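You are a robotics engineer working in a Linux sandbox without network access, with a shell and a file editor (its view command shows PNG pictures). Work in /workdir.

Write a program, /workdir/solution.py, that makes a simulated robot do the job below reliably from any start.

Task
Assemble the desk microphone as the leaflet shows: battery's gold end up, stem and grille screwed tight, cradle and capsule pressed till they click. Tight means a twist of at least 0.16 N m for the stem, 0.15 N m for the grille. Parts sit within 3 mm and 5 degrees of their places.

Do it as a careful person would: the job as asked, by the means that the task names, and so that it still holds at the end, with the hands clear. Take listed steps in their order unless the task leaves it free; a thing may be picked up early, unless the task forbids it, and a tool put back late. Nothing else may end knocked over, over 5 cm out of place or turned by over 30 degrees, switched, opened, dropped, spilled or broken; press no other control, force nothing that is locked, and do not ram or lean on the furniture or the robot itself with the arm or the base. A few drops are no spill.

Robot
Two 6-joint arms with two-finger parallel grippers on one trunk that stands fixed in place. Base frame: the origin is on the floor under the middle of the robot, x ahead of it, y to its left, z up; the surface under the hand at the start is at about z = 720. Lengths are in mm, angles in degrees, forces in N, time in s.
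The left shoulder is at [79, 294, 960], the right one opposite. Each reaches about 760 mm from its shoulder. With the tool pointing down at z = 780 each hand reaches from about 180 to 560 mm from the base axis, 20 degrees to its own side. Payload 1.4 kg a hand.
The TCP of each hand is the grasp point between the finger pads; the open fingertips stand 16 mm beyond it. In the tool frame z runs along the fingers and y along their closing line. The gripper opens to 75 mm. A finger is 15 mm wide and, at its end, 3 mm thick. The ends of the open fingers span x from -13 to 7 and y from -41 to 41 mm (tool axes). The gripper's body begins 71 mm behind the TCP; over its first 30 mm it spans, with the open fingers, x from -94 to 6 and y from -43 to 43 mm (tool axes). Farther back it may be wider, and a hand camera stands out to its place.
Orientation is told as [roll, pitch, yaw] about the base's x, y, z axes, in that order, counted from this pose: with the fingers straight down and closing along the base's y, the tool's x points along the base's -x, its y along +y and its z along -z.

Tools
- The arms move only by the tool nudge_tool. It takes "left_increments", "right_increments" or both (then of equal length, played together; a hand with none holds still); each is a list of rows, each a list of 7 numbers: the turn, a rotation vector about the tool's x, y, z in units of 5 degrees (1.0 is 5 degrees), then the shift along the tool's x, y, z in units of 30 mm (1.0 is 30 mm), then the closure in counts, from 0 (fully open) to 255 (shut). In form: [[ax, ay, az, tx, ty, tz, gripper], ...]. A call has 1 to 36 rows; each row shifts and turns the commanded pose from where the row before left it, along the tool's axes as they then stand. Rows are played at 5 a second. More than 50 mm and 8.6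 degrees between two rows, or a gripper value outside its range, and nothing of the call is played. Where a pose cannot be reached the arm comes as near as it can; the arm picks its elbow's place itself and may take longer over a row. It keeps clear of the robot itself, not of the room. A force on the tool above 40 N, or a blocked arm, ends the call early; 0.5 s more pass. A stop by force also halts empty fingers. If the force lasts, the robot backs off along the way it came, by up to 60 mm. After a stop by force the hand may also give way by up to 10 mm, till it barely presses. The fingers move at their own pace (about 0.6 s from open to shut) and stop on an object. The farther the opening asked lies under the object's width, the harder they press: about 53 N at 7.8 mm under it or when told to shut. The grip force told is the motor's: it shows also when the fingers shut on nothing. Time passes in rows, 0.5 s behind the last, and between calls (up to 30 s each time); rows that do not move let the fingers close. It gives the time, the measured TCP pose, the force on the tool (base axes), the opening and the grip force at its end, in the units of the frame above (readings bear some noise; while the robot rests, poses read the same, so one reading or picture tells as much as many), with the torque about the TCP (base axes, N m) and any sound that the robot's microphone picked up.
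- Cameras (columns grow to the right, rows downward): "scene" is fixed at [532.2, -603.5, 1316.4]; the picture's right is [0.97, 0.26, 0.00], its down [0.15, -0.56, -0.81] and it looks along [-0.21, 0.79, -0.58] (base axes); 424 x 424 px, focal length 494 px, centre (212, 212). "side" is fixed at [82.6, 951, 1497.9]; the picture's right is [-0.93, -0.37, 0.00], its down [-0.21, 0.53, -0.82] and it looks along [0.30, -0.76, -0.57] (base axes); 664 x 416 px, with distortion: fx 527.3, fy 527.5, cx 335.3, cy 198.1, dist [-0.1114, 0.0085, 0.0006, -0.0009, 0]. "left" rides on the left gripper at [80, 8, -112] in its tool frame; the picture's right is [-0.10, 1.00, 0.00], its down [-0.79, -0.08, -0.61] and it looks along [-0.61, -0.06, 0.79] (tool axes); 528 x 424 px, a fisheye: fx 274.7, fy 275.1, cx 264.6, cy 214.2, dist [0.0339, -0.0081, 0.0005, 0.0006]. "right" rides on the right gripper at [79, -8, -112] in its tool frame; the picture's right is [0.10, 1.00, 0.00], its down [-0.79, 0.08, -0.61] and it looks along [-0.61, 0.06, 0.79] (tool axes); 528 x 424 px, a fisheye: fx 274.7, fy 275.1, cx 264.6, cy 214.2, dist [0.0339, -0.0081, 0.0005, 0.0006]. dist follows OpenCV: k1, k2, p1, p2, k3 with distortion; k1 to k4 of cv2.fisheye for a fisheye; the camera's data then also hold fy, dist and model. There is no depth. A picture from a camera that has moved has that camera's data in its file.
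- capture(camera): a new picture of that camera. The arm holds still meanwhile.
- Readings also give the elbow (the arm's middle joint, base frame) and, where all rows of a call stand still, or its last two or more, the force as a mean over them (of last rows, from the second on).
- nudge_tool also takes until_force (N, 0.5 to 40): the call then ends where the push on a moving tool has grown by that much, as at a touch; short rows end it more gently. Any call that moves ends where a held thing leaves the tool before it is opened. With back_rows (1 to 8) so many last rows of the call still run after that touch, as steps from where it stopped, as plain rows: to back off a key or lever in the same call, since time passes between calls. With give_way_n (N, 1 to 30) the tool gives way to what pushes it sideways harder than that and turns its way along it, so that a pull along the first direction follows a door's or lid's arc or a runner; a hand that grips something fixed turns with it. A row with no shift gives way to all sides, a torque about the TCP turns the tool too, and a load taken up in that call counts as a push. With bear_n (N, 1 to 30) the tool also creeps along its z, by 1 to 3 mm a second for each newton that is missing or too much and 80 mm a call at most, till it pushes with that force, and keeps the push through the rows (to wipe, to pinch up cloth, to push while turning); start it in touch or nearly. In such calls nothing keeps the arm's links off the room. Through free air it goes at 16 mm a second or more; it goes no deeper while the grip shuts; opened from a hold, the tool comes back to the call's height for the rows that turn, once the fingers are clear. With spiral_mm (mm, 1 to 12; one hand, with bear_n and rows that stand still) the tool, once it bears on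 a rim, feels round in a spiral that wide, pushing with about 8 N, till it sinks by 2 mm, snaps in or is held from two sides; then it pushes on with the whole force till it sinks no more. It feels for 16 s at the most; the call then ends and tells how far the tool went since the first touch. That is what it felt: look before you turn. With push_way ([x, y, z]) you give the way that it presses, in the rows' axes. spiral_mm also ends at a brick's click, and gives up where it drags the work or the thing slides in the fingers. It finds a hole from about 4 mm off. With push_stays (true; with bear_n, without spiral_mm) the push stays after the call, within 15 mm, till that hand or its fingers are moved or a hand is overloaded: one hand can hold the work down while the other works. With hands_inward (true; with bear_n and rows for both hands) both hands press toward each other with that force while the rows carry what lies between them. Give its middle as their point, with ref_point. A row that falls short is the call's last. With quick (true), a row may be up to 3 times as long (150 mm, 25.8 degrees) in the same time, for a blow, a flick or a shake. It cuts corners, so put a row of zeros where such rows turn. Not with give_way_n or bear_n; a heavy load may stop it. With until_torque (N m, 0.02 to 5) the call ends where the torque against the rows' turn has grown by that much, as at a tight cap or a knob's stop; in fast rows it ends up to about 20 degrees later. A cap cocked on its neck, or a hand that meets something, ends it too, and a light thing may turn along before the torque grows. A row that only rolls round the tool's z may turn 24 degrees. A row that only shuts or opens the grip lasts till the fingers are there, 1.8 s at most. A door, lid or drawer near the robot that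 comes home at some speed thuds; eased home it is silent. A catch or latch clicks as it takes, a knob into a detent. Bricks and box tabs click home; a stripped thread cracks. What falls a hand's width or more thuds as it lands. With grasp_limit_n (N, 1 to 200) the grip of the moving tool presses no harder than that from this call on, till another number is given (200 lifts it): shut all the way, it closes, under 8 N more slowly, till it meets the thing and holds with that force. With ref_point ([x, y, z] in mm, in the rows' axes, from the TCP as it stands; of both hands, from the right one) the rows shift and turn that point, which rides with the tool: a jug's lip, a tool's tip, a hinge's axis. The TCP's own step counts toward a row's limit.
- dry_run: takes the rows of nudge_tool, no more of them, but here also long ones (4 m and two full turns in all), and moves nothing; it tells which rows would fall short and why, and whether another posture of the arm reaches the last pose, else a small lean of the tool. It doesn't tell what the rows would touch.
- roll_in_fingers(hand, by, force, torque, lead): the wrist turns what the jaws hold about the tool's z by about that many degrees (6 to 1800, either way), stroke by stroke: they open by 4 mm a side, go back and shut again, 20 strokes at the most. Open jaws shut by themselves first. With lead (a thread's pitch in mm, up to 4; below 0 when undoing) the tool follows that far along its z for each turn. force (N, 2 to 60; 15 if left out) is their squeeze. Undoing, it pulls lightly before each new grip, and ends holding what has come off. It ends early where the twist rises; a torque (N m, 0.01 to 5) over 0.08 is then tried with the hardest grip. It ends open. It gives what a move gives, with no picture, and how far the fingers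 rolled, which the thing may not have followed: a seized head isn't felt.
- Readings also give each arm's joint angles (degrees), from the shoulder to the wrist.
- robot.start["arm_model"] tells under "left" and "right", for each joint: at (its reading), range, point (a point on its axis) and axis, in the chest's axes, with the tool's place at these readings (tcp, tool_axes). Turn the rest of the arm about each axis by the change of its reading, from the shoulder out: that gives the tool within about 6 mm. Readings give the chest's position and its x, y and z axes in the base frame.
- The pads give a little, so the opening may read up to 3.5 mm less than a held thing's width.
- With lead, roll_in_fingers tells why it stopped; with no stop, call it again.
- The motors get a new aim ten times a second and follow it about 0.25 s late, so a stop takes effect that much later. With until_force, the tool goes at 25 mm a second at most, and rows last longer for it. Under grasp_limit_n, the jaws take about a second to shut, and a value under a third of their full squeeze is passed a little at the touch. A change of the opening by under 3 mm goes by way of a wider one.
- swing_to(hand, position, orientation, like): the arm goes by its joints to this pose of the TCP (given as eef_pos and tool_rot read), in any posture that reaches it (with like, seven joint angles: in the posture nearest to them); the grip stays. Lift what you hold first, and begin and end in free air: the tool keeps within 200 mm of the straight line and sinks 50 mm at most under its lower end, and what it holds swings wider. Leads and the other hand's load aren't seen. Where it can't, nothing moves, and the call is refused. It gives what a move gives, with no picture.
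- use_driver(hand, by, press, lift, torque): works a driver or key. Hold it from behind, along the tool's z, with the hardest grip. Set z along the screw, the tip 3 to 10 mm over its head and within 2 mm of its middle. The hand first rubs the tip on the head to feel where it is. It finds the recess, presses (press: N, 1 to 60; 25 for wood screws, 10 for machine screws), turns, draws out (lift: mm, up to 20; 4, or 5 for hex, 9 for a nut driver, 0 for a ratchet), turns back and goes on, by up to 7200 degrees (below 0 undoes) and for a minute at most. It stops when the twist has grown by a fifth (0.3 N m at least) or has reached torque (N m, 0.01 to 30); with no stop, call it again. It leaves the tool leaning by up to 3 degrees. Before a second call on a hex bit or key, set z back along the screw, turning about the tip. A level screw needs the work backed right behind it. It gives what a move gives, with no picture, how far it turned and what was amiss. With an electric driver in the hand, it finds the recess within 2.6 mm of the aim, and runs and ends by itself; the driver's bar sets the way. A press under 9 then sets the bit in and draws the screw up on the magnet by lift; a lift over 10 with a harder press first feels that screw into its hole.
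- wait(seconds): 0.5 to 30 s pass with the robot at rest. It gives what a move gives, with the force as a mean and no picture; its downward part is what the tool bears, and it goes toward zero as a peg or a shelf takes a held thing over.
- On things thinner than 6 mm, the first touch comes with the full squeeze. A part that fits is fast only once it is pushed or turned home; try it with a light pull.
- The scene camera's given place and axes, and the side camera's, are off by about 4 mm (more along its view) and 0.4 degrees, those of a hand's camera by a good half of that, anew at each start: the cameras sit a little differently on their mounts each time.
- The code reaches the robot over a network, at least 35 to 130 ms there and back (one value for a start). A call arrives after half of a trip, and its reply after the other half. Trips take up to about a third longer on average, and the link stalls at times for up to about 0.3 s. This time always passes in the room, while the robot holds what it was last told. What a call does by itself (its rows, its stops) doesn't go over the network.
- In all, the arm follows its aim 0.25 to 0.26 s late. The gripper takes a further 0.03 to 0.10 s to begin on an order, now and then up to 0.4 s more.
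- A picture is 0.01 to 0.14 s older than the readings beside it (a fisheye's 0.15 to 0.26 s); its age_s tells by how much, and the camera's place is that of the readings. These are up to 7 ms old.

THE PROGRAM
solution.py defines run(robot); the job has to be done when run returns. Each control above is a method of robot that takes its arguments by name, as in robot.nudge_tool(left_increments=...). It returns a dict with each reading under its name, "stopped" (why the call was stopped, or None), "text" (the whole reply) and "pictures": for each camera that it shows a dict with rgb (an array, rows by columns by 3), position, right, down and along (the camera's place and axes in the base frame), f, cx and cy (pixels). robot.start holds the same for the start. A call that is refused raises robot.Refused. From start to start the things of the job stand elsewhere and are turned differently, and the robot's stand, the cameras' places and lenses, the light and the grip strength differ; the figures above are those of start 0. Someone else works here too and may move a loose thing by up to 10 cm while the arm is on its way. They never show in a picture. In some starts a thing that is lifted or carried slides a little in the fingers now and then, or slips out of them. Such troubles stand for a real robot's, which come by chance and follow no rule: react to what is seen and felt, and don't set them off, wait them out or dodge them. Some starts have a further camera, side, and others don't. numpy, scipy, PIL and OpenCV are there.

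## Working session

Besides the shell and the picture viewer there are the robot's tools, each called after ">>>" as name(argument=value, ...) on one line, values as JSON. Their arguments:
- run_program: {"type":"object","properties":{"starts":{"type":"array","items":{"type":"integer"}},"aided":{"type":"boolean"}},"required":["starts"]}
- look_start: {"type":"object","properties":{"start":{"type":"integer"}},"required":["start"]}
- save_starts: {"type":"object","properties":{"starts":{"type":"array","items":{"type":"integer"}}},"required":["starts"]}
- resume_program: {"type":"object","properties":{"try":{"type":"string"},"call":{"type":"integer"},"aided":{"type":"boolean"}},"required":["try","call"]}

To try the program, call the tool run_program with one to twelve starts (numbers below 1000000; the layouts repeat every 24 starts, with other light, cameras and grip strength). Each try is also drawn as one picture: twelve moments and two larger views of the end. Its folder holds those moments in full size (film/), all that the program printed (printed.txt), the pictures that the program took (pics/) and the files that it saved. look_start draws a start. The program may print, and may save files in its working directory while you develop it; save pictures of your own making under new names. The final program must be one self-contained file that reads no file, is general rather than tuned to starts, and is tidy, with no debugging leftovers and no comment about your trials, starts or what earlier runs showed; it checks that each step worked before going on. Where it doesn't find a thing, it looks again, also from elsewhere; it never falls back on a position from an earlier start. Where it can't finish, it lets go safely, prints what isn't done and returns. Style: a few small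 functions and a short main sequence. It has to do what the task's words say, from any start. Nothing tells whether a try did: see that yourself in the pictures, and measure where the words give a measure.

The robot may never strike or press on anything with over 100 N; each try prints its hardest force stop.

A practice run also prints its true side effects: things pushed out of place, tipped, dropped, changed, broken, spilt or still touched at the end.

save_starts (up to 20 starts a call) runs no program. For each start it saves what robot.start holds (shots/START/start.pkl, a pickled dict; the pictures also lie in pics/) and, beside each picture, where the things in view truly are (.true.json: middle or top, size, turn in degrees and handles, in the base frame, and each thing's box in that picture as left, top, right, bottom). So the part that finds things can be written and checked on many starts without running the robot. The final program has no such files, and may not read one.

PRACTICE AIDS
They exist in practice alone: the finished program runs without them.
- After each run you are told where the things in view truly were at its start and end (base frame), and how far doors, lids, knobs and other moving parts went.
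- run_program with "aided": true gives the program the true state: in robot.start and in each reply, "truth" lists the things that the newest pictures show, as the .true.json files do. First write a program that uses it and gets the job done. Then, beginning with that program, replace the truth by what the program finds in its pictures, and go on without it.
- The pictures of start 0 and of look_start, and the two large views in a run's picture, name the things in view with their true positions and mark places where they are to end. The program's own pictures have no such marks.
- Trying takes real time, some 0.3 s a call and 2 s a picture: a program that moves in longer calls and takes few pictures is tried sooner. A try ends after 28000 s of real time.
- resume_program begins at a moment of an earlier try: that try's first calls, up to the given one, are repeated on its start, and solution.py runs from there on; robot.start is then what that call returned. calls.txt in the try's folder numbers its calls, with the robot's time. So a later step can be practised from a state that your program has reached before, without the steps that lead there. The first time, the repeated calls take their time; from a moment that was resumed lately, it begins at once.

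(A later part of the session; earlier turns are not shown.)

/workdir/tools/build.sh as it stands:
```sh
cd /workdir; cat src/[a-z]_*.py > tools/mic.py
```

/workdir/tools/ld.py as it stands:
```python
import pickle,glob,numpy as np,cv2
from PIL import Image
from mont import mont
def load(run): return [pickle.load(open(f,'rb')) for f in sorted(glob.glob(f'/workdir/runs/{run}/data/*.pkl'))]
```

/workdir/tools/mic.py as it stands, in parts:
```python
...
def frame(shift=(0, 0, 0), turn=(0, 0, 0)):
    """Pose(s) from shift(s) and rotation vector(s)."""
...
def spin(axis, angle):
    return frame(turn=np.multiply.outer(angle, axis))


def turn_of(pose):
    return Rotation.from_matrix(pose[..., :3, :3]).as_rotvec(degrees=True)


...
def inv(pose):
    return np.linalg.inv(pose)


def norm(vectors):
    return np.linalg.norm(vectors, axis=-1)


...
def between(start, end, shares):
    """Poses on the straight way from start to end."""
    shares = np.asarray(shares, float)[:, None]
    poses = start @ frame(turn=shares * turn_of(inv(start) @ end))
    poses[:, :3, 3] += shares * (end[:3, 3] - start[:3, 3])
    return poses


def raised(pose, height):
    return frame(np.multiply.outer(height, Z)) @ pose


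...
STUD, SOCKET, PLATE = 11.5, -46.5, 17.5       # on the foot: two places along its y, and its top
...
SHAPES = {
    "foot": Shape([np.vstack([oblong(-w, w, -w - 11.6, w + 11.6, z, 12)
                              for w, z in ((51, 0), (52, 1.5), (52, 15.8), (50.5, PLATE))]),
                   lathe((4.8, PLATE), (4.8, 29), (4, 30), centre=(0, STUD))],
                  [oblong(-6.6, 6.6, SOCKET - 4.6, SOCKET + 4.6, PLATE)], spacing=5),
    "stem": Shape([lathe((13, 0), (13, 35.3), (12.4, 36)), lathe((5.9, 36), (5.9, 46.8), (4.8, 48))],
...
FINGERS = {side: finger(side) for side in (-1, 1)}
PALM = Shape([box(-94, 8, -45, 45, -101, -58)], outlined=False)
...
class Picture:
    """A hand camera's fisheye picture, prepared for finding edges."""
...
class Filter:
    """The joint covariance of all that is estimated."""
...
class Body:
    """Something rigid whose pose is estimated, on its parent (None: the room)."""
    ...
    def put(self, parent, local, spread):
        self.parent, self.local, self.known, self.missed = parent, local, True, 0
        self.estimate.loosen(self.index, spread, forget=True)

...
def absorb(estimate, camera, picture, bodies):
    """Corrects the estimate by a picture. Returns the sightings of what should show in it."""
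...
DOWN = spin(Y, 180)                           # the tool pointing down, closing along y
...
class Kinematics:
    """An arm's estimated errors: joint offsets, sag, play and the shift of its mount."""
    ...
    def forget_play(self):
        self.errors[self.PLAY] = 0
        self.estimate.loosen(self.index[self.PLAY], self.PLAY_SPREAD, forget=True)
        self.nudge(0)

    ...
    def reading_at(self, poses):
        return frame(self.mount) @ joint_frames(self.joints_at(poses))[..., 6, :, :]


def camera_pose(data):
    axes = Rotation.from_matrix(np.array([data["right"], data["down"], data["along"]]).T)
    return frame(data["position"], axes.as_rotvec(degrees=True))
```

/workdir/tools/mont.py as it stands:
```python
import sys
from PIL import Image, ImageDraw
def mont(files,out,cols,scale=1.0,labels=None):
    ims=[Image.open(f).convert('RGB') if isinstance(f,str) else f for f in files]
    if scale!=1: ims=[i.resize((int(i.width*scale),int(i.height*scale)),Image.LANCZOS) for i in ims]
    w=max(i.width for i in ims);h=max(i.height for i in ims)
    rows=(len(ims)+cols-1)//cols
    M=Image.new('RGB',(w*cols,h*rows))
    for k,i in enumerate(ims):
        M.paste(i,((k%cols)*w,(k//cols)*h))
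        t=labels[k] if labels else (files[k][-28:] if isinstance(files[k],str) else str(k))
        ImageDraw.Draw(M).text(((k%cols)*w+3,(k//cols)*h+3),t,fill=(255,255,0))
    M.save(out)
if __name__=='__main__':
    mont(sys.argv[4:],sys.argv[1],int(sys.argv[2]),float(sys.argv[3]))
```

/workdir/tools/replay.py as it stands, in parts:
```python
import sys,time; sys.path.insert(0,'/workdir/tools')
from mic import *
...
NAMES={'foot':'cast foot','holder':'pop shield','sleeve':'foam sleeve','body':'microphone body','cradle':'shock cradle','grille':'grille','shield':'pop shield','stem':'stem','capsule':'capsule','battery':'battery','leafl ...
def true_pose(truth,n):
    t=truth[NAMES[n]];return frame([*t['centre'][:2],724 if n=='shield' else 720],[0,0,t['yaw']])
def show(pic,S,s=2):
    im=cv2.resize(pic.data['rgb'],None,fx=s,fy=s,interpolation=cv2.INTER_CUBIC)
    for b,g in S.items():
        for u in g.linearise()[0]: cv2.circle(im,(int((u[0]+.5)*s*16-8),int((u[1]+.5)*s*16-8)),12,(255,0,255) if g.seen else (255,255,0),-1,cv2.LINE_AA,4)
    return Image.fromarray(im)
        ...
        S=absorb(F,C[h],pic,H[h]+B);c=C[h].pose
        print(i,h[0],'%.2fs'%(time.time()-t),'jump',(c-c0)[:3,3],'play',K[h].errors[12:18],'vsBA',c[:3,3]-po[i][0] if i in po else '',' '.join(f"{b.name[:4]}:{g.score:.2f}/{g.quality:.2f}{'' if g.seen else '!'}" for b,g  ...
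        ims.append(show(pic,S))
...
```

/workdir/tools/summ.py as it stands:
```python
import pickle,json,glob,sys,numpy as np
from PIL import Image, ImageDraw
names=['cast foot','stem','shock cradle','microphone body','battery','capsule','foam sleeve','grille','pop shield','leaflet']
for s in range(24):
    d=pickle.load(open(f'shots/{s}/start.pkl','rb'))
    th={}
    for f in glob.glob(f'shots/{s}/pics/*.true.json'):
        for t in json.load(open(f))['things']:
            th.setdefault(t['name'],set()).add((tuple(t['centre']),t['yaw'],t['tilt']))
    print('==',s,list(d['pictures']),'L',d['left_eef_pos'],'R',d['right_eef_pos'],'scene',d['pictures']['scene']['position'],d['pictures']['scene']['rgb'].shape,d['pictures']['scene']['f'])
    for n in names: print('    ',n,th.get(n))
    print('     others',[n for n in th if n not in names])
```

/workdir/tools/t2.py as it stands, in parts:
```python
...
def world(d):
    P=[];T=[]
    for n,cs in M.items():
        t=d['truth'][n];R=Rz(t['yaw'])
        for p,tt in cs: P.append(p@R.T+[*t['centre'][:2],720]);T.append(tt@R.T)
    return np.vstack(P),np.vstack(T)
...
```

View /workdir/start0/pics/000_scene.png

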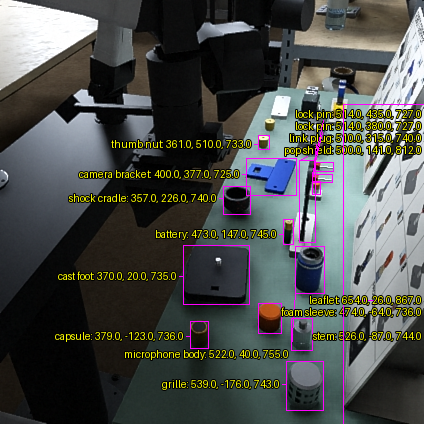

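```bash
cd /workdir; python tools/summ.py | cut -c1-170 | awk '/^== (3|14|18|23|4|7) /{p=1} /^== /{if($2!=3&&$2!=14&&$2!=18&&$2!=23&&$2!=4&&$2!=7)p=0} p' | grep -v others; ls shots/3/pics; python tools/mont.py view/a.png 3 1 shots/3/pics/*.png shots/23/pics/*.png
```

```text
== 3 ['scene', 'right', 'left', 'side'] L [271.3, 195.5, 1029.0] R [300.2, -394.4, 956.1] scene [ 128.5  662.6 1412.6] (424, 424, 3) 466.0
     cast foot {((321.0, 85.0, 735.0), -125.0, 0)}
     stem {((473.0, 55.0, 744.0), 79.0, 0)}
     shock cradle {((276.0, 302.0, 740.0), -101.0, 0)}
     microphone body {((466.0, 136.0, 755.0), 37.0, 0)}
     battery {((468.0, 0.0, 745.0), -169.0, 0)}
     capsule {((435.0, -55.0, 736.0), -72.0, 0)}
     foam sleeve {((450.0, 266.0, 736.0), 176.0, 0)}
     grille {((274.0, -56.0, 743.0), -167.0, 0)}
     pop shield {((400.0, 241.0, 812.0), -90.0, 0)}
     leaflet {((573.0, 79.0, 867.0), -90.0, 0)}
== 4 ['scene', 'right', 'left', 'side'] L [312.3, 120.2, 958.8] R [262.2, -77.4, 990.9] scene [ 173.5 -689.3 1333. ] (424, 424, 3) 535.1
     cast foot {((352.0, -30.0, 735.0), -29.0, 0)}
     stem {((491.0, -60.0, 744.0), -70.0, 0)}
     shock cradle {((321.0, 153.0, 740.0), -48.0, 0)}
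     microphone body {((305.0, -222.0, 755.0), 81.0, 0)}
     battery {((456.0, -8.0, 745.0), 108.0, 0)}
     capsule {((390.0, -240.0, 736.0), -17.0, 0)}
     foam sleeve {((476.0, -273.0, 736.0), 2.0, 0)}
     grille {((476.0, -125.0, 743.0), -2.0, 0)}
     pop shield {((450.0, 91.0, 812.0), -90.0, 0)}
     leaflet {((619.0, -40.0, 867.0), -90.0, 0)}
== 7 ['scene', 'right', 'left', 'side'] L [265.8, 58.6, 959.0] R [239.0, -487.1, 1000.3] scene [ 556.   315.9 1568.8] (424, 424, 3) 416.3
     cast foot {((377.0, -58.0, 735.0), 75.0, 0)}
     stem {((317.0, 44.0, 744.0), -148.0, 0)}
     shock cradle {((330.0, 150.0, 740.0), -120.0, 0)}
     microphone body {((317.0, -217.0, 755.0), 174.0, 0)}
     battery {((513.0, -189.0, 745.0), -162.0, 0)}
     capsule {((514.0, -107.0, 736.0), -11.0, 0)}
     foam sleeve {((506.0, -272.0, 736.0), -179.0, 0)}
     grille {((442.0, -254.0, 743.0), -159.0, 0)}
     pop shield {((450.0, 91.0, 812.0), -90.0, 0)}
     leaflet {((619.0, -40.0, 867.0), -90.0, 0)}
== 14 ['scene', 'right', 'left', 'side'] L [327.5, 220.4, 984.4] R [270.0, -40.9, 959.0] scene [ 170.2 -652.5 1341.9] (424, 424, 3) 508.5
     cast foot {((264.0, 19.0, 735.0), 93.0, 0)}
     stem {((205.0, -101.0, 744.0), -130.0, 0)}
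     shock cradle {((275.0, 234.0, 740.0), 69.0, 0)}
     microphone body {((218.0, -212.0, 755.0), 150.0, 0)}
     battery {((332.0, -161.0, 745.0), -168.0, 0)}
     capsule {((268.0, 113.0, 736.0), -67.0, 0)}
     foam sleeve {((413.0, -223.0, 736.0), -168.0, 0)}
     grille {((400.0, 87.0, 743.0), 19.0, 0)}
     pop shield {((350.0, 141.0, 812.0), -90.0, 0)}
     leaflet {((519.0, 560.0, 867.0), -90.0, 0), ((519.0, 10.0, 867.0), -90.0, 0)}
== 18 ['scene', 'right', 'left', 'side'] L [298.4, 148.4, 992.4] R [344.7, -192.6, 958.4] scene [ 498.3  468.4 1463.1] (424, 424, 3) 449.7
     cast foot {((408.0, -40.0, 735.0), -90.0, 0)}
     stem {((413.0, 81.0, 744.0), 20.0, 0)}
     shock cradle {((369.0, 153.0, 740.0), 139.0, 0)}
     microphone body {((405.0, -207.0, 755.0), -33.0, 0)}
     battery {((373.0, 48.0, 745.0), 100.0, 0)}
     capsule {((417.0, -271.0, 736.0), 157.0, 0)}
     foam sleeve {((500.0, -261.0, 736.0), -59.0, 0)}
     grille {((296.0, -241.0, 743.0), -27.0, 0)}
     pop shield {((450.0, 91.0, 812.0), -90.0, 0)}
     leaflet {((619.0, -40.0, 867.0), -90.0, 0)}
== 23 ['scene', 'right', 'left', 'side'] L [357.2, 168.6, 958.5] R [309.4, -123.7, 958.6] scene [  56.8  677.3 1336.5] (424, 424, 3) 577.2
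     cast foot {((367.0, 3.0, 735.0), 83.0, 0)}
     stem {((253.0, -109.0, 744.0), -69.0, 0)}
     shock cradle {((342.0, 223.0, 740.0), -11.0, 0)}
     microphone body {((319.0, 124.0, 755.0), -130.0, 0)}
     battery {((298.0, -140.0, 745.0), -166.0, 0)}
     capsule {((478.0, 34.0, 736.0), 166.0, 0)}
     foam sleeve {((250.0, -46.0, 736.0), 147.0, 0)}
     grille {((370.0, -128.0, 743.0), 128.0, 0)}
     pop shield {((400.0, 141.0, 812.0), -90.0, 0)}
     leaflet {((572.0, -52.0, 867.0), -91.0, 0)}
000_left.json
000_left.png
000_left.true.json
000_right.json
000_right.png
000_right.true.json
000_scene.json
000_scene.png
000_scene.true.json
000_side.json
000_side.png
000_side.true.json
```

View /workdir/view/a.png

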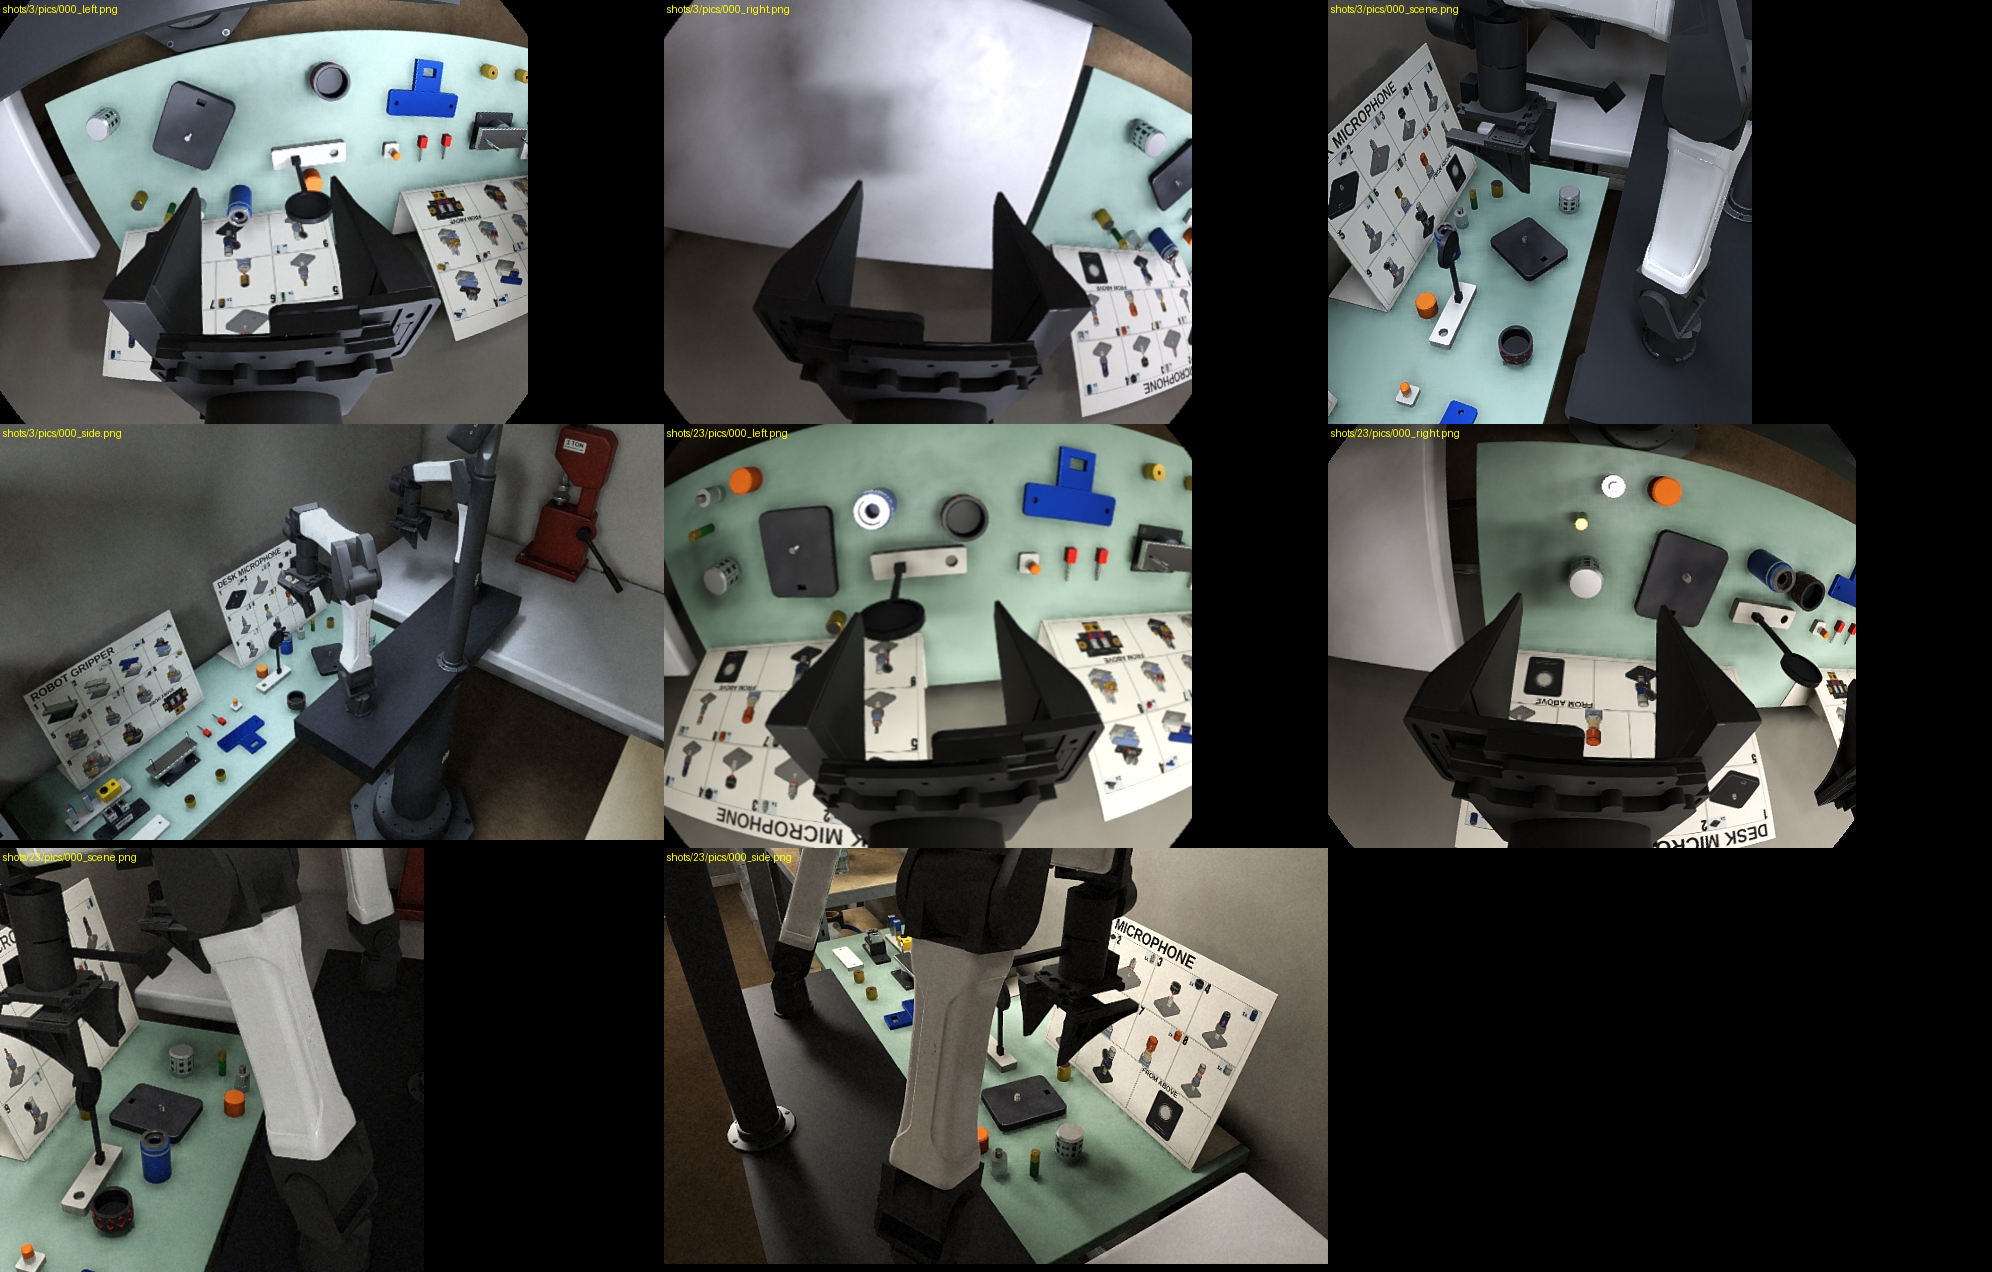

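```bash
cd /workdir; cat > src/d_move.py <<'EOF'


class Arm:
    """Moves one arm to true poses, and looks through its camera."""

    def __init__(self, robot, side, world):
        self.robot, self.side, self.world = robot, side, world
        self.kin = Kinematics(side, world.estimate, robot.start)
        self.camera = Body("camera", None, world.estimate)
        mounted = inv(self.kin.read) @ camera_pose(robot.start["pictures"][side])
        self.camera.put(self.kin, mounted, [2.3] * 3 + [0.25] * 3)
        self.hand = [Body("hand", shape, world.estimate) for shape in (FINGERS[-1], FINGERS[1], PALM)]
        self.closure, self.held = 0, None
        self.take(robot.start)

    @property
    def pose(self):
        return self.kin.pose

    def take(self, reading):
        self.reading, self.width = reading, reading[f"{self.side}_width"]
        self.kin.take(reading)
        self.kin.forget_play()
        for body, side in zip(self.hand, (-1, 1, 0)):
            body.put(self.kin, frame(side * self.width / 2 * Y), [0, 0.3 * abs(side), 0, 0, 0, 0])

    def play(self, steps, **options):
        """Plays steps, each a pose in the frame of the one before."""
        rows = [[*turn_of(step) / 5, *step[:3, 3] / 30, self.closure] for step in steps]
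        reply = self.robot.nudge_tool(**{f"{self.side}_increments": np.array(rows).tolist()}, **options)
        self.take(reply)
        return reply

    def follow(self, poses, **options):
        """Goes through true poses, a row for each."""
        readings = np.array([self.kin.read, *self.kin.reading_at(poses)])
        steps = inv(readings[:-1]) @ readings[1:]
        for first in range(0, len(steps), 36):
            reply = self.play(steps[first:first + 36], **options)
            if reply["stopped"]:
                break
        return reply

    def line(self, goal, pace=25, **options):
        way = inv(self.pose) @ goal
        count = int(max(norm(way[:3, 3]) / pace, norm(turn_of(way)) / 7)) + 1
        return self.follow(between(self.pose, goal, np.arange(1, count + 1) / count), **options)

    def open_to(self, width, **options):
        self.closure = float(np.clip(255 * (1 - width / 75), 0, 255))
        return self.play([np.eye(4)], **options)

    def look(self):
        picture = Picture(self.robot.capture(camera=self.side)["pictures"][self.side])
        bodies = self.hand + [body for body in self.world.bodies if body.known]
        return picture, absorb(self.world.estimate, self.camera, picture, bodies)
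EOF
sh tools/build.sh
cat > tools/h.py <<'EOF'
# dev harness for mechanics tests
import sys,os,pickle,time; sys.path.insert(0,'/workdir/tools')
from mic import *
from replay import NAMES,true_pose,show
np.set_printoptions(precision=2,suppress=True,linewidth=220)
class Rec:
    def __init__(s,robot): s._r=robot; s.start=robot.start; s.Refused=robot.Refused; s.n=0; s.truth={}; s.note(robot.start); s.verbose=False
    def note(s,r):
        for t in r.get('truth',[]):
            if t['name']=='leaflet' and t['centre'][1]>400: continue
            s.truth[t['name']]=t
    def __getattr__(s,k):
        if k.startswith('_'): raise AttributeError(k)
        def f(**a):
            r=getattr(s._r,k)(**a); s.n+=1; s.note(r)
            if r['stopped']: print('  [%d] STOP'%s.n,r['stopped'])
            return r
        return f
class W:
    def __init__(s,robot):
        s.robot=Rec(robot); s.estimate=Filter(); s.bodies=[Body(n,SHAPES[n],s.estimate) for n in NAMES]; s.p={b.name:b for b in s.bodies}
        s.arms={h:Arm(s.robot,h,s) for h in('left','right')}; s.k=0
    def init(s):
        for b in s.bodies:
            if not b.known and NAMES[b.name] in s.robot.truth: b.put(None,true_pose(s.robot.truth,b.name),[1,1,0,0,0,1*(b.name in('foot','holder','shield','leaflet'))])
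    def look(s,a,tag=''):
        c0=a.pose.copy();pic,S=a.look(); show(pic,S).save(f'o{s.k:02d}_{tag}.png'); s.k+=1
        print('  look',s.k-1,tag,'jump',(a.pose-c0)[:3,3],' '.join(f"{b.name[:4]}:{g.score:.2f}/{g.quality:.2f}{'' if g.seen else '!'}" for b,g in S.items()))
        return S
    def save(s,tag):
        r=s.robot._r; s.robot._r=None; R=s.robot.Refused; s.robot.Refused=None
        pickle.dump(s,open(f'/workdir/state_{tag}.pkl','wb')); s.robot._r=r; s.robot.Refused=R; print('saved',tag,'call',s.robot.n)
def restore(tag,robot):
    s=pickle.load(open(f'/workdir/state_{tag}.pkl','rb')); s.robot._r=robot; s.robot.Refused=robot.Refused; return s
def extra(r):
    return [l for l in r['text'].split('\n') if not l.startswith(('left_','right_','chest','left joints','right joints','truth','t:'))]
def st(a,tag=''):
    r=a.reading;h=a.side
    print(tag,'t',r['t'],'pos',a.pose[:3,3],'F',r[h+'_force'],'T',r[h+'_torque'],'w',r[h+'_width'],'g',r[h+'_grip_force'],extra(r))
def tool(p,yaw,pitch=0): return frame(p,[0,0,yaw])@spin(Y,-pitch)@DOWN
def settle(a,goal,n=6,tol=.4,v=True):
    for k in range(n):
        a.line(goal); e=inv(goal)@a.pose
        if v: print('   settle',k,e[:3,3],turn_of(e))
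        if norm(e[:3,3])<tol and norm(turn_of(e))<.4: break
def grab(w,a,b):
    b.put(a.kin,inv(a.pose)@b.pose,[1.5,1.5,1.5,1,2,0]); a.held=b
def tr(w,n): 
    t=w.robot.truth[NAMES[n]];return (t['centre'],t['yaw'],t['tilt'])
EOF
cat > solution.py <<'EOF'
import sys; sys.path.insert(0,'/workdir/tools')
from h import *
def run(robot):
    w=W(robot); w.init(); L,R=w.arms['left'],w.arms['right']; P=w.p
    w.look(L);w.look(R)
    L.line(tool([250,400,1000],0)); w.look(L)
    for p,y in (([280,-60,950],40),([270,-130,900],0)):
        R.line(tool(p,y)); w.look(R)
    s=P['stem'].pose[:3,3]
    R.line(tool(s+[0,0,90],30)); w.look(R,'hover'); R.open_to(50); st(R)
    settle(R,tool(P['stem'].pose[:3,3]+[0,0,70],30)); w.look(R,'hover2')
    settle(R,tool(P['stem'].pose[:3,3]+[0,0,27],30)); w.look(R,'at')
    settle(R,tool(P['stem'].pose[:3,3]+[0,0,27],30)); st(R)
    R.open_to(0,grasp_limit_n=30); st(R,'shut'); grab(w,R,P['stem']); w.look(R,'held')
    R.line(raised(R.pose,50)); st(R); w.look(R,'lifted'); print(inv(R.pose)@P['stem'].pose, tr(w,'stem'))
    def goal(h): 
        g=P['foot'].pose@frame([0,STUD,h]); g[:3,:3]=spin(Z,turn_of(P['stem'].pose)[2])[:3,:3]; return g@inv(P['stem'].local)
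    R.line(goal(50)); w.look(R,'over')
    settle(R,goal(36)); w.look(R,'near'); settle(R,goal(34)); w.look(R,'near');print(tr(w,'stem'),tr(w,'foot'),P['stem'].pose[:3,3],goal(0)[:3,3]); st(R)
    w.save('a')
    r=R.play([np.eye(4)]*5,bear_n=8,spiral_mm=4); st(R,'spiral'); w.look(R,'on'); print(tr(w,'stem'),P['stem'].pose[:3,3])
    print(r['text'])
EOF
```

```text
(no output)
```

>>> run_program(starts=[23], aided=true)

```text
start 23: the program ran to its end; ended at 64 s after 53 calls; force stops 0; side effects: mic stem is still touched; picture: runs/006_start23/film.png
truly, at the start (base frame, mm): cast foot middle [367.0, 3.0, 735.0], turned 83.0 degrees; microphone body middle [319.0, 124.0, 755.0], turned -130.0 degrees; battery middle [298.0, -140.0, 745.0], turned -166.0 degrees; foam sleeve middle [250.0, -46.0, 736.0], turned 147.0 degrees; pop shield middle [400.0, 141.0, 812.0], turned -90.0 degrees; stem middle [253.0, -109.0, 744.0], turned -69.0 degrees; shock cradle middle [342.0, 223.0, 740.0], turned -11.0 degrees; capsule middle [478.0, 34.0, 736.0], turned 166.0 degrees; grille middle [370.0, -128.0, 743.0], turned 128.0 degrees; link plug middle [410.0, 315.0, 740.0], turned -90.0 degrees; leaflet middle [572.0, -52.0, 867.0], turned -91.0 degrees; camera bracket middle [300.0, 377.0, 725.0], turned -94.0 degrees; lock pin middle [414.0, 380.0, 727.0], turned -90.0 degrees; lock pin middle [414.0, 435.0, 727.0], turned -90.0 degrees; thumb nut middle [261.0, 510.0, 733.0], turned -90.0 degrees
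truly, at the end (base frame, mm): cast foot middle [367.0, 3.0, 735.0], turned 83.0 degrees; microphone body middle [319.0, 124.0, 755.0], turned -130.0 degrees; battery middle [298.0, -140.0, 745.0], turned -166.0 degrees; foam sleeve middle [250.0, -46.0, 736.0], turned 147.0 degrees; pop shield middle [400.0, 141.0, 812.0], turned -90.0 degrees; stem middle [356.0, 5.0, 768.0], turned -70.0 degrees; shock cradle middle [342.0, 223.0, 740.0], turned -11.0 degrees; capsule middle [478.0, 34.0, 736.0], turned 166.0 degrees; grille middle [370.0, -128.0, 743.0], turned 128.0 degrees; leaflet middle [572.0, -52.0, 867.0], turned -91.0 degrees; camera bracket middle [300.0, 377.0, 725.0], turned -94.0 degrees; thumb nut middle [261.0, 510.0, 733.0], turned -90.0 degrees; lock pin middle [414.0, 380.0, 727.0], turned -90.0 degrees; link plug middle [410.0, 315.0, 740.0], turned -90.0 degrees; lock pin middle [414.0, 435.0, 727.0], turned -90.0 degrees; leaflet middle [569.0, 560.0, 867.0], turned -90.0 degrees
77/0.89 hold:0.81/0.97 body:0.75/0.76 crad:0.80/0.79 gril:0.49/0.77 stem:0.59/0.66 leaf:0.85/1.00
   settle 0 [ 1.47  0.17 -2.5 ] [-0.14  0.05  0.12]
   settle 1 [1.58 0.06 1.55] [-0.04  0.35  0.13]
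   settle 2 [0.39 1.48 2.27] [ 0.07 -0.04  0.02]
   settle 3 [0.54 0.45 1.44] [0.06 0.05 0.02]
   settle 4 [0.85 0.09 0.39] [0.15 0.25 0.03]
   settle 5 [-0.61  0.18 -1.35] [ 0.05  0.05 -0.08]
  look 11 near jump [-1.14 -1.07 -1.94] hand:0.60/0.54 hand:0.78/0.79 foot:0.74/0.86 hold:0.79/0.95 body:0.75/0.78 crad:0.79/0.84 gril:0.51/0.78 stem:0.53/0.67 leaf:0.86/1.00
   settle 0 [-0.48 -0.11  0.36] [-0.14 -0.12  0.22]
   settle 1 [-0.1   0.58  0.14] [-0.37 -0.02 -0.18]
   settle 2 [-0.13  0.43  0.26] [-0.17 -0.12 -0.28]
   settle 3 [-0.45  0.08 -3.3 ] [0.26 0.18 0.23]
   settle 4 [0.5  0.55 1.03] [-0.06 -0.02 -0.17]
   settle 5 [ 0.65 -0.47  0.88] [-0.07  0.18 -0.07]
  look 12 near jump [-0.24  0.04 -0.25] hand:0.62/0.49 hand:0.78/0.80 foot:0.83/0.97 hold:0.78/0.95 body:0.75/0.77 crad:0.79/0.80 gril:0.52/0.79 stem:0.54/0.66 leaf:0.86/1.00
([356.0, 4.0, 777.0], -70.0, 0) ([367.0, 3.0, 735.0], 83.0, 0) [355.36   4.19 752.77] [355.14   4.28 753.02]
 t 44.6 pos [354.63   3.64 785.79] F [0.2, 0.0, -0.6] T [-0.02, 0.0, -0.02] w 24.8 g 27.3 []
saved a call 51
spiral t 63.9 pos [354.23   6.42 773.76] F [3.9, 3.4, 9.4] T [-0.19, 0.26, -0.01] w 24.8 g 26.7 ['the right tool went since the first touch: [0.1, 0.1, -1.8]']
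  look 13 on jump [ 0.93 -2.07  1.48] hand:0.55/0.47 hand:0.74/0.79 foot:0.80/0.93 hold:0.73/0.93 body:0.73/0.77 crad:0.78/0.82 gril:0.53/0.76 stem:0.37/0.22!
([356.0, 5.0, 768.0], -70.0, 0) [355.43   4.42 742.18]
t: 63.9
left_eef_pos: [248.7, 402.1, 1000.2]
left_tool_rot: [0.6, -3.2, -1.1]
left_force: [-0.8, 0.4, -0.5]
left_mean force: [0.19, -0.21, -0.08]
left_torque: [0.01, 0.02, 0.03]
left_width: 75.0
left_grip_force: 0.0
left_joint angles: [-24.0, -6.7, 0.0, 105.9, 77.7, 89.2, -25.1]
left_elbow: [50.1, 295.9, 1221.9]
right_eef_pos: [352.6, 19.1, 779.2]
right_tool_rot: [-0.8, -3.4, 30.1]
right_force: [3.9, 3.4, 9.4]
right_mean force: [-1.61, -1.52, 9.31]
right_torque: [-0.19, 0.26, -0.01]
right_width: 24.8
right_grip_force: 26.7
right_joint angles: [46.5, 52.7, 0.0, 73.9, 50.3, 91.7, 16.3]
right_elbow: [218.0, -132.9, 1119.9]
right joints allow a turn about the tool's z of: [100.0, -140.0]
the right tool went since the first touch: [0.1, 0.1, -1.8]
chest position: [-0.2, -0.0, 959.8]
chest axes: [[1.0, 0.0, 0.0002], [0.0, 1.0, 0.0], [-0.0002, 0.0, 1.0]]
```

```bash
cd /workdir; cut -c1-200 runs/006_start23/printed.txt | head -60; ls runs/006_start23; head -5 runs/006_start23/calls.txt | cut -c1-200; python tools/mont.py view/a.png 2 0.9 runs/006_start23/o{07,08,12,13}*.png
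```

```text
  look 0  jump [2.52 4.42 3.22] hand:0.88/0.95 hand:0.91/1.00 foot:0.79/0.89 hold:0.76/0.95 slee:0.81/1.00 body:0.68/0.74 crad:0.74/0.77 gril:0.63/0.76 shie:0.78/0.73 stem:0.58/0.80 caps:0.79/0.88 bat
  look 1  jump [ 1.23 -3.93  2.25] hand:0.87/1.00 hand:0.84/0.91 foot:0.80/0.98 hold:0.74/0.96 slee:0.82/0.99 body:0.78/0.89 crad:0.82/0.81 gril:0.68/0.48 shie:0.81/0.88 stem:0.65/0.77 batt:0.74/0.74 
  look 2  jump [ 1.95 -3.35 -1.49] hand:0.92/0.98 hand:0.91/1.00 foot:0.78/0.90 hold:0.71/0.90 slee:0.79/1.00 body:0.70/0.84 crad:0.79/0.67 gril:0.58/0.87 shie:0.77/0.82 stem:0.42/0.63 caps:0.71/0.71 
  look 3  jump [-0.06 -1.97 -0.68] hand:0.92/1.00 hand:0.87/0.98 foot:0.82/0.97 hold:0.70/0.81 slee:0.79/0.96 body:0.88/1.00 gril:0.60/0.65 shie:0.76/0.71 stem:0.81/0.94 caps:0.82/0.88 batt:0.74/0.81 
  look 4  jump [ 0.97  0.59 -0.17] hand:0.87/1.00 hand:0.87/1.00 foot:0.81/0.90 hold:0.71/0.88 slee:0.81/1.00 body:0.77/0.84 crad:0.83/0.85 gril:0.51/0.72 shie:0.80/0.83 stem:0.70/0.84 batt:0.67/0.82 
  look 5 hover jump [ 1.44 -1.9  -0.52] hand:0.86/0.93 hand:0.86/0.95 foot:0.80/0.95 slee:0.80/0.97 gril:0.62/0.74 stem:0.54/0.64 batt:0.57/0.65 leaf:0.87/1.00
 t 12.9 pos [ 252.56 -110.01  813.22] F [1.4, 0.2, 0.1] T [0.03, -0.02, -0.02] w 50.0 g 0.0 []
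   settle 0 [ 0.43  0.32 -0.79] [ 0.23  0.13 -0.05]
   settle 1 [-0.38  0.92  1.15] [-0.27  0.03  0.15]
   settle 2 [0.7  0.38 0.91] [ 0.21  0.23 -0.35]
   settle 3 [ 0.49 -0.4   1.01] [ 0.2   0.23 -0.25]
   settle 4 [ 0.21 -1.07  0.78] [-0.09  0.32  0.15]
   settle 5 [ 0.04 -0.55 -0.36] [0.02 0.03 0.05]
  look 6 hover2 jump [ 0.22 -2.94 -0.45] hand:0.80/0.88 hand:0.81/0.95 foot:0.81/0.82 slee:0.83/0.98 crad:0.71/0.69 stem:0.52/0.66 batt:0.74/0.98 leaf:0.88/1.00
   settle 0 [ 0.13  4.39 -7.79] [-0.14 -0.44  0.1 ]
   settle 1 [ 0.18  4.3  -7.49] [-0.14 -0.44  0.1 ]
   settle 2 [ 0.18  4.3  -7.49] [-0.14 -0.44  0.1 ]
   settle 3 [ 0.18  4.3  -7.49] [-0.14 -0.44  0.1 ]
   settle 4 [ 0.17  4.31 -7.52] [-0.14 -0.34  0.1 ]
   settle 5 [ 0.17  4.31 -7.52] [-0.14 -0.34  0.1 ]
  look 7 at jump [ 1.43 -2.22 -0.01] hand:0.74/0.80 hand:0.73/0.82 slee:0.85/1.00 crad:0.75/0.69 stem:0.52/0.69 batt:0.80/0.96
   settle 0 [ 0.69  3.69 -7.65] [-0.14 -0.35 -0.02]
   settle 1 [ 0.69  3.69 -7.65] [-0.14 -0.35 -0.02]
   settle 2 [ 0.29  3.25 -7.53] [-0.24 -0.45  0.18]
   settle 3 [ 0.86  3.43 -7.43] [-0.14 -0.45  0.08]
   settle 4 [ 0.86  3.43 -7.43] [-0.14 -0.45  0.08]
   settle 5 [ 0.86  3.43 -7.43] [-0.14 -0.45  0.08]
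 t 28.1 pos [ 250.55 -106.51  754.43] F [0.6, 0.3, 0.9] T [-0.04, -0.03, 0.01] w 50.0 g 0.1 ["right hand out of reach, approached as far as the arm can: row 1 (row 1: the arm would meet the robot's bo
shut t 29.8 pos [ 250.25 -106.42  753.4 ] F [1.1, 0.6, 0.9] T [-0.02, 0.06, -0.02] w 24.8 g 26.8 []
  look 8 held jump [ 1.24 -1.5  -0.57] hand:0.72/0.68 hand:0.70/0.77 slee:0.83/1.00 crad:0.74/0.78 stem:0.56/0.67 batt:0.79/0.94
 t 31.5 pos [ 248.74 -108.52  803.65] F [0.7, -0.1, -2.3] T [0.01, -0.01, 0.01] w 24.8 g 26.7 []
  look 9 lifted jump [ 0.77 -0.52 -1.47] hand:0.74/0.59 hand:0.73/0.70 slee:0.83/0.98 crad:0.75/0.65 gril:0.60/0.85 stem:0.57/0.72 batt:0.75/0.92 leaf:0.88/1.00
[[ 0.16 -0.99 -0.01 -0.45]
 [-0.99 -0.16  0.01 -0.12]
 [-0.01  0.01 -1.   32.82]
 [ 0.    0.    0.    1.  ]] ([250.0, -108.0, 794.0], -71.0, 1)
  look 10 over jump [ 1.18 -1.54 -1.29] hand:0.71/0.59 hand:0.78/0.72 foot:0.77/0.89 hold:0.81/0.97 body:0.75/0.76 crad:0.80/0.79 gril:0.49/0.77 stem:0.59/0.66 leaf:0.85/1.00
   settle 0 [ 1.47  0.17 -2.5 ] [-0.14  0.05  0.12]
   settle 1 [1.58 0.06 1.55] [-0.04  0.35  0.13]
   settle 2 [0.39 1.48 2.27] [ 0.07 -0.04  0.02]
   settle 3 [0.54 0.45 1.44] [0.06 0.05 0.02]
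   settle 4 [0.85 0.09 0.39] [0.15 0.25 0.03]
   settle 5 [-0.61  0.18 -1.35] [ 0.05  0.05 -0.08]
  look 11 near jump [-1.14 -1.07 -1.94] hand:0.60/0.54 hand:0.78/0.79 foot:0.74/0.86 hold:0.79/0.95 body:0.75/0.78 crad:0.79/0.84 gril:0.51/0.78 stem:0.53/0.67 leaf:0.86/1.00
   settle 0 [-0.48 -0.11  0.36] [-0.14 -0.12  0.22]
   settle 1 [-0.1   0.58  0.14] [-0.37 -0.02 -0.18]
   settle 2 [-0.13  0.43  0.26] [-0.17 -0.12 -0.28]
   settle 3 [-0.45  0.08 -3.3 ] [0.26 0.18 0.23]
   settle 4 [0.5  0.55 1.03] [-0.06 -0.02 -0.17]
   settle 5 [ 0.65 -0.47  0.88] [-0.07  0.18 -0.07]
  look 12 near jump [-0.24  0.04 -0.25] hand:0.62/0.49 hand:0.78/0.80 foot:0.83/0.97 hold:0.78/0.95 body:0.75/0.77 crad:0.79/0.80 gril:0.52/0.79 stem:0.54/0.66 leaf:0.86/1.00
([356.0, 4.0, 777.0], -70.0, 0) ([367.0, 3.0, 735.0], 83.0, 0) [355.36   4.19 752.77] [355.14   4.28 753.02]
 t 44.6 pos [354.63   3.64 785.79] F [0.2, 0.0, -0.6] T [-0.02, 0.0, -0.02] w 24.8 g 27.3 []
saved a call 51
spiral t 63.9 pos [354.23   6.42 773.76] F [3.9, 3.4, 9.4] T [-0.19, 0.26, -0.01] w 24.8 g 26.7 ['the right tool went since the first touch: [0.1, 0.1, -1.8]']
  look 13 on jump [ 0.93 -2.07  1.48] hand:0.55/0.47 hand:0.74/0.79 foot:0.80/0.93 hold:0.73/0.93 body:0.73/0.77 crad:0.78/0.82 gril:0.53/0.76 stem:0.37/0.22!
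([356.0, 5.0, 768.0], -70.0, 0) [355.43   4.42 742.18]
t: 63.9
left_eef_pos: [248.7, 402.1, 1000.2]
left_tool_rot: [0.6, -3.2, -1.1]
calls.txt
film
film.png
o00_.png
o01_.png
o02_.png
o03_.png
o04_.png
o05_hover.png
o06_hover2.png
o07_at.png
o08_held.png
o09_lifted.png
o10_over.png
o11_near.png
o12_near.png
o13_on.png
pics
printed.txt
solution.py
1 0.1 s capture
2 0.9 s capture
3 4.4 s nudge_tool
4 4.4 s capture
5 6.8 s nudge_tool
```

View /workdir/view/a.png

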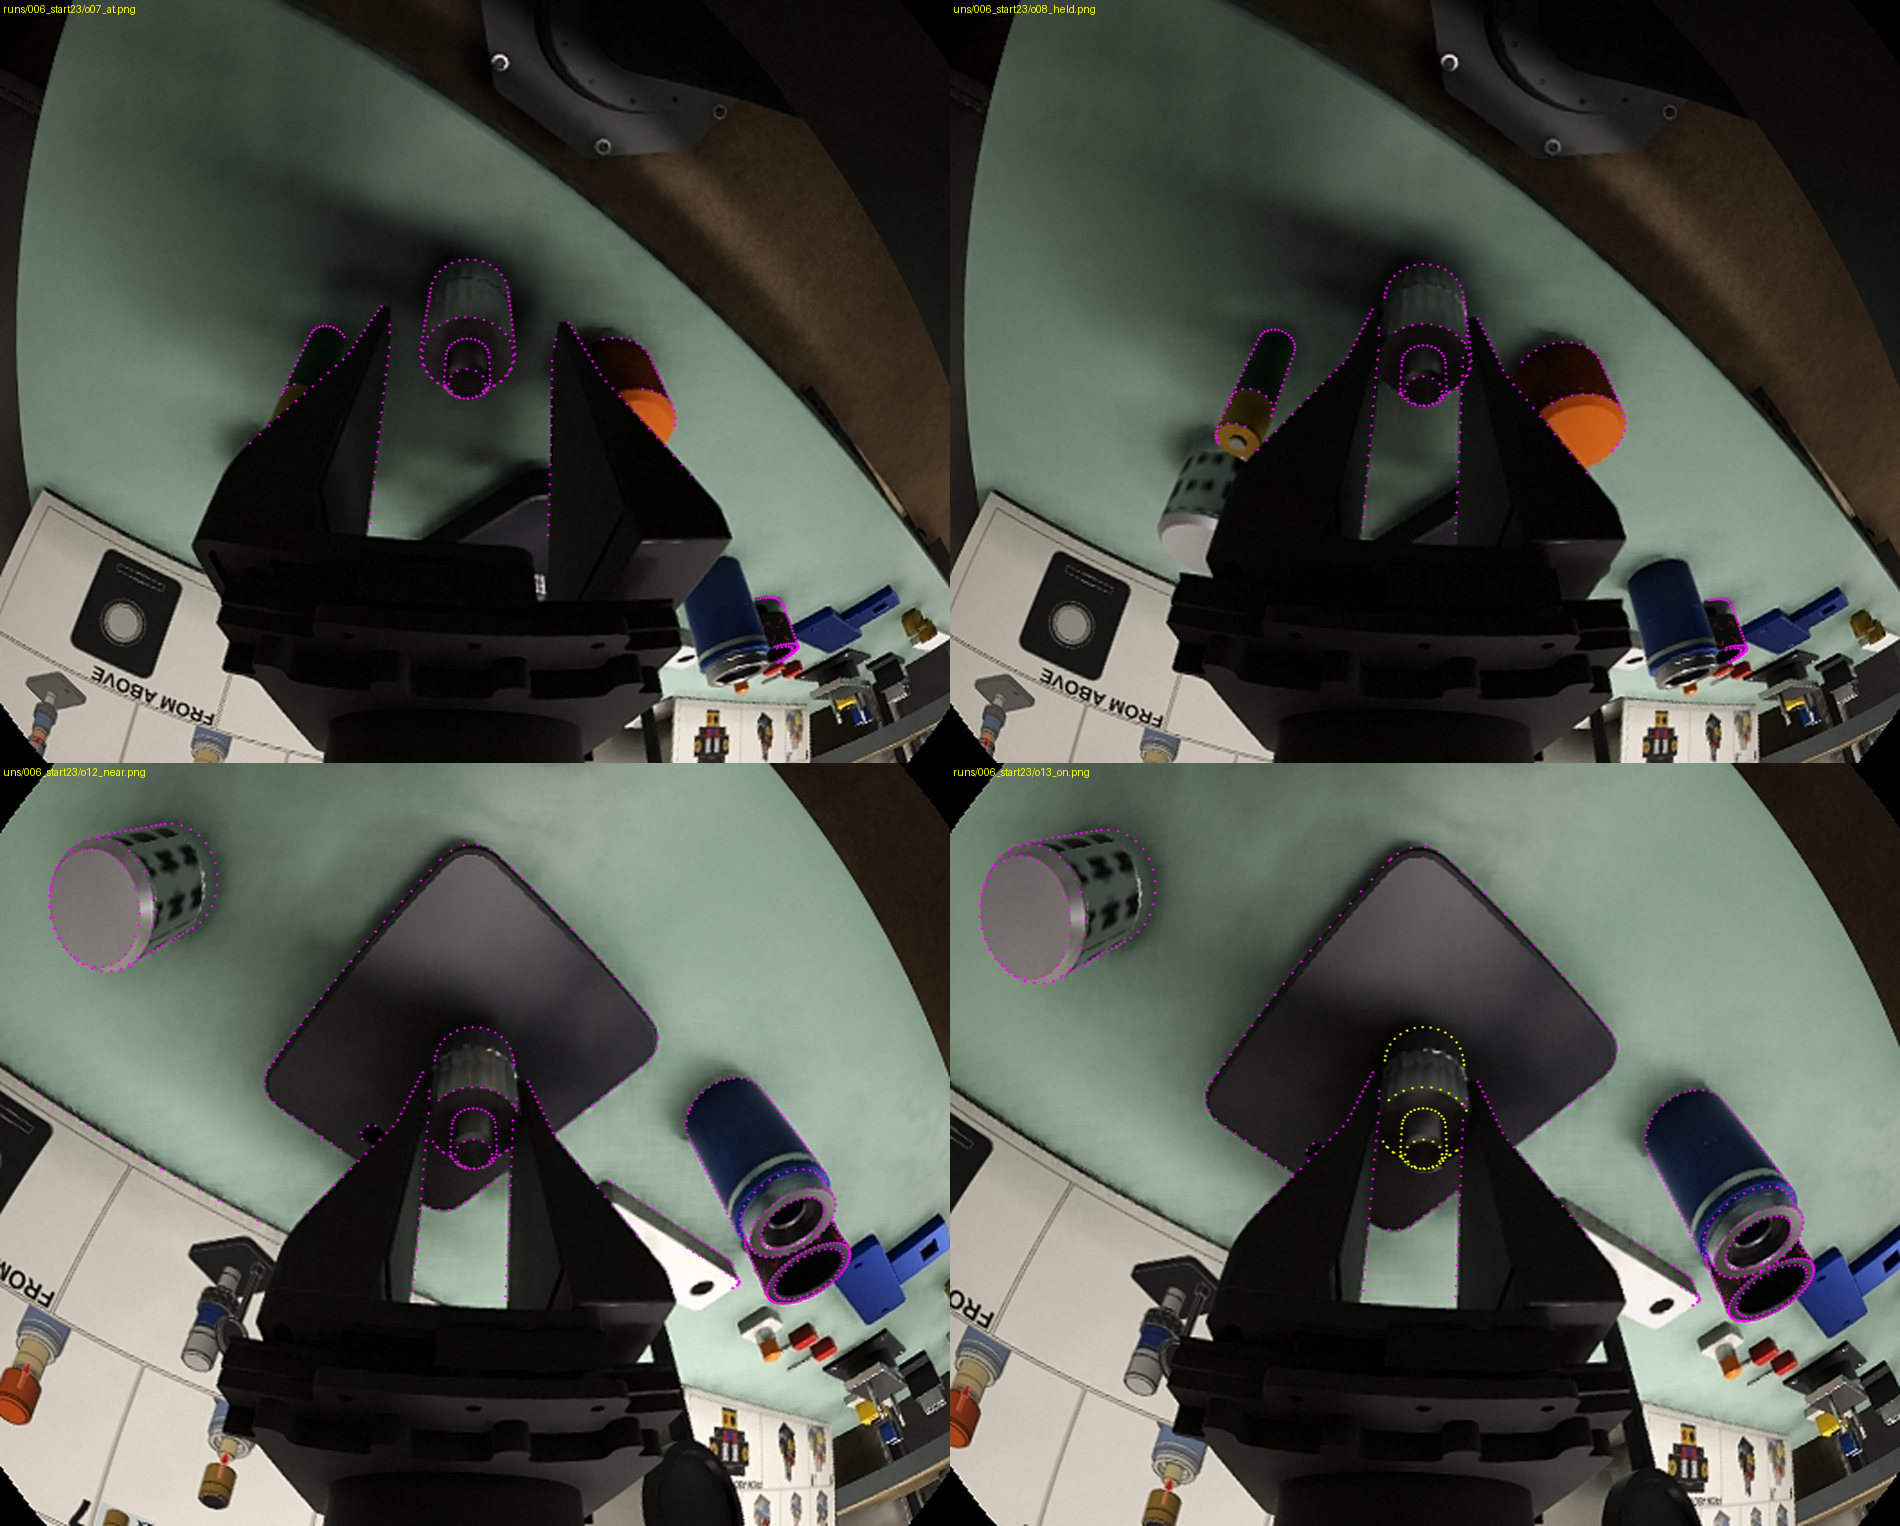

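```bash
cd /workdir; grep -m1 "would meet" runs/006_start23/printed.txt; cat > solution.py <<'EOF'
import sys; sys.path.insert(0,'/workdir/tools')
from h import *
def run(robot):
    w=W(robot); w.init(); L,R=w.arms['left'],w.arms['right']; P=w.p
    L.line(tool([250,400,1000],0))
    R.line(tool([330,-30,900],30))
    R.line(tool([355,4,815],30))
    def rep(tag): print(tag,R.kin.read[:3,3]-p0,R.kin.joints-j0,R.reading['right_force'],R.reading['t'])
    p0=R.kin.read[:3,3].copy();j0=R.kin.joints.copy()
    for ax in range(3):
        for k,d in enumerate([1]*4+[-1]*4+[0,4,-4]):
            s=np.zeros(3);s[ax]=d
            R.play([frame(R.kin.read[:3,:3].T@s)]); rep(f'{ax} {d:2d}')
    R.take(robot.wait(seconds=2)); rep('wait')
    # where does the robot's own body begin
    for yaw in (0,30,60,90):
      for y in (-109,):
        for z in (745,800,880):
            out=[]
            for x in (180,200,220,240,260,280):
                g=frame([x,y,z],[0,0,yaw])@DOWN; s=inv(R.kin.read)@g
                r=robot.dry_run(right_increments=[[*map(float,turn_of(s)/5),*map(float,s[:3,3]/30),0]])
                out.append('X' if 'body' in r['text'] else '.')
            print(yaw,y,z,''.join(out))
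    print(r['text']); print({k:v for k,v in r.items() if k!='text'})
EOF
```

```text
 t 28.1 pos [ 250.55 -106.51  754.43] F [0.6, 0.3, 0.9] T [-0.04, -0.03, 0.01] w 50.0 g 0.1 ["right hand out of reach, approached as far as the arm can: row 1 (row 1: the arm would meet the robot's body; short by 9.0 mm and 1.0 degrees)"]
```

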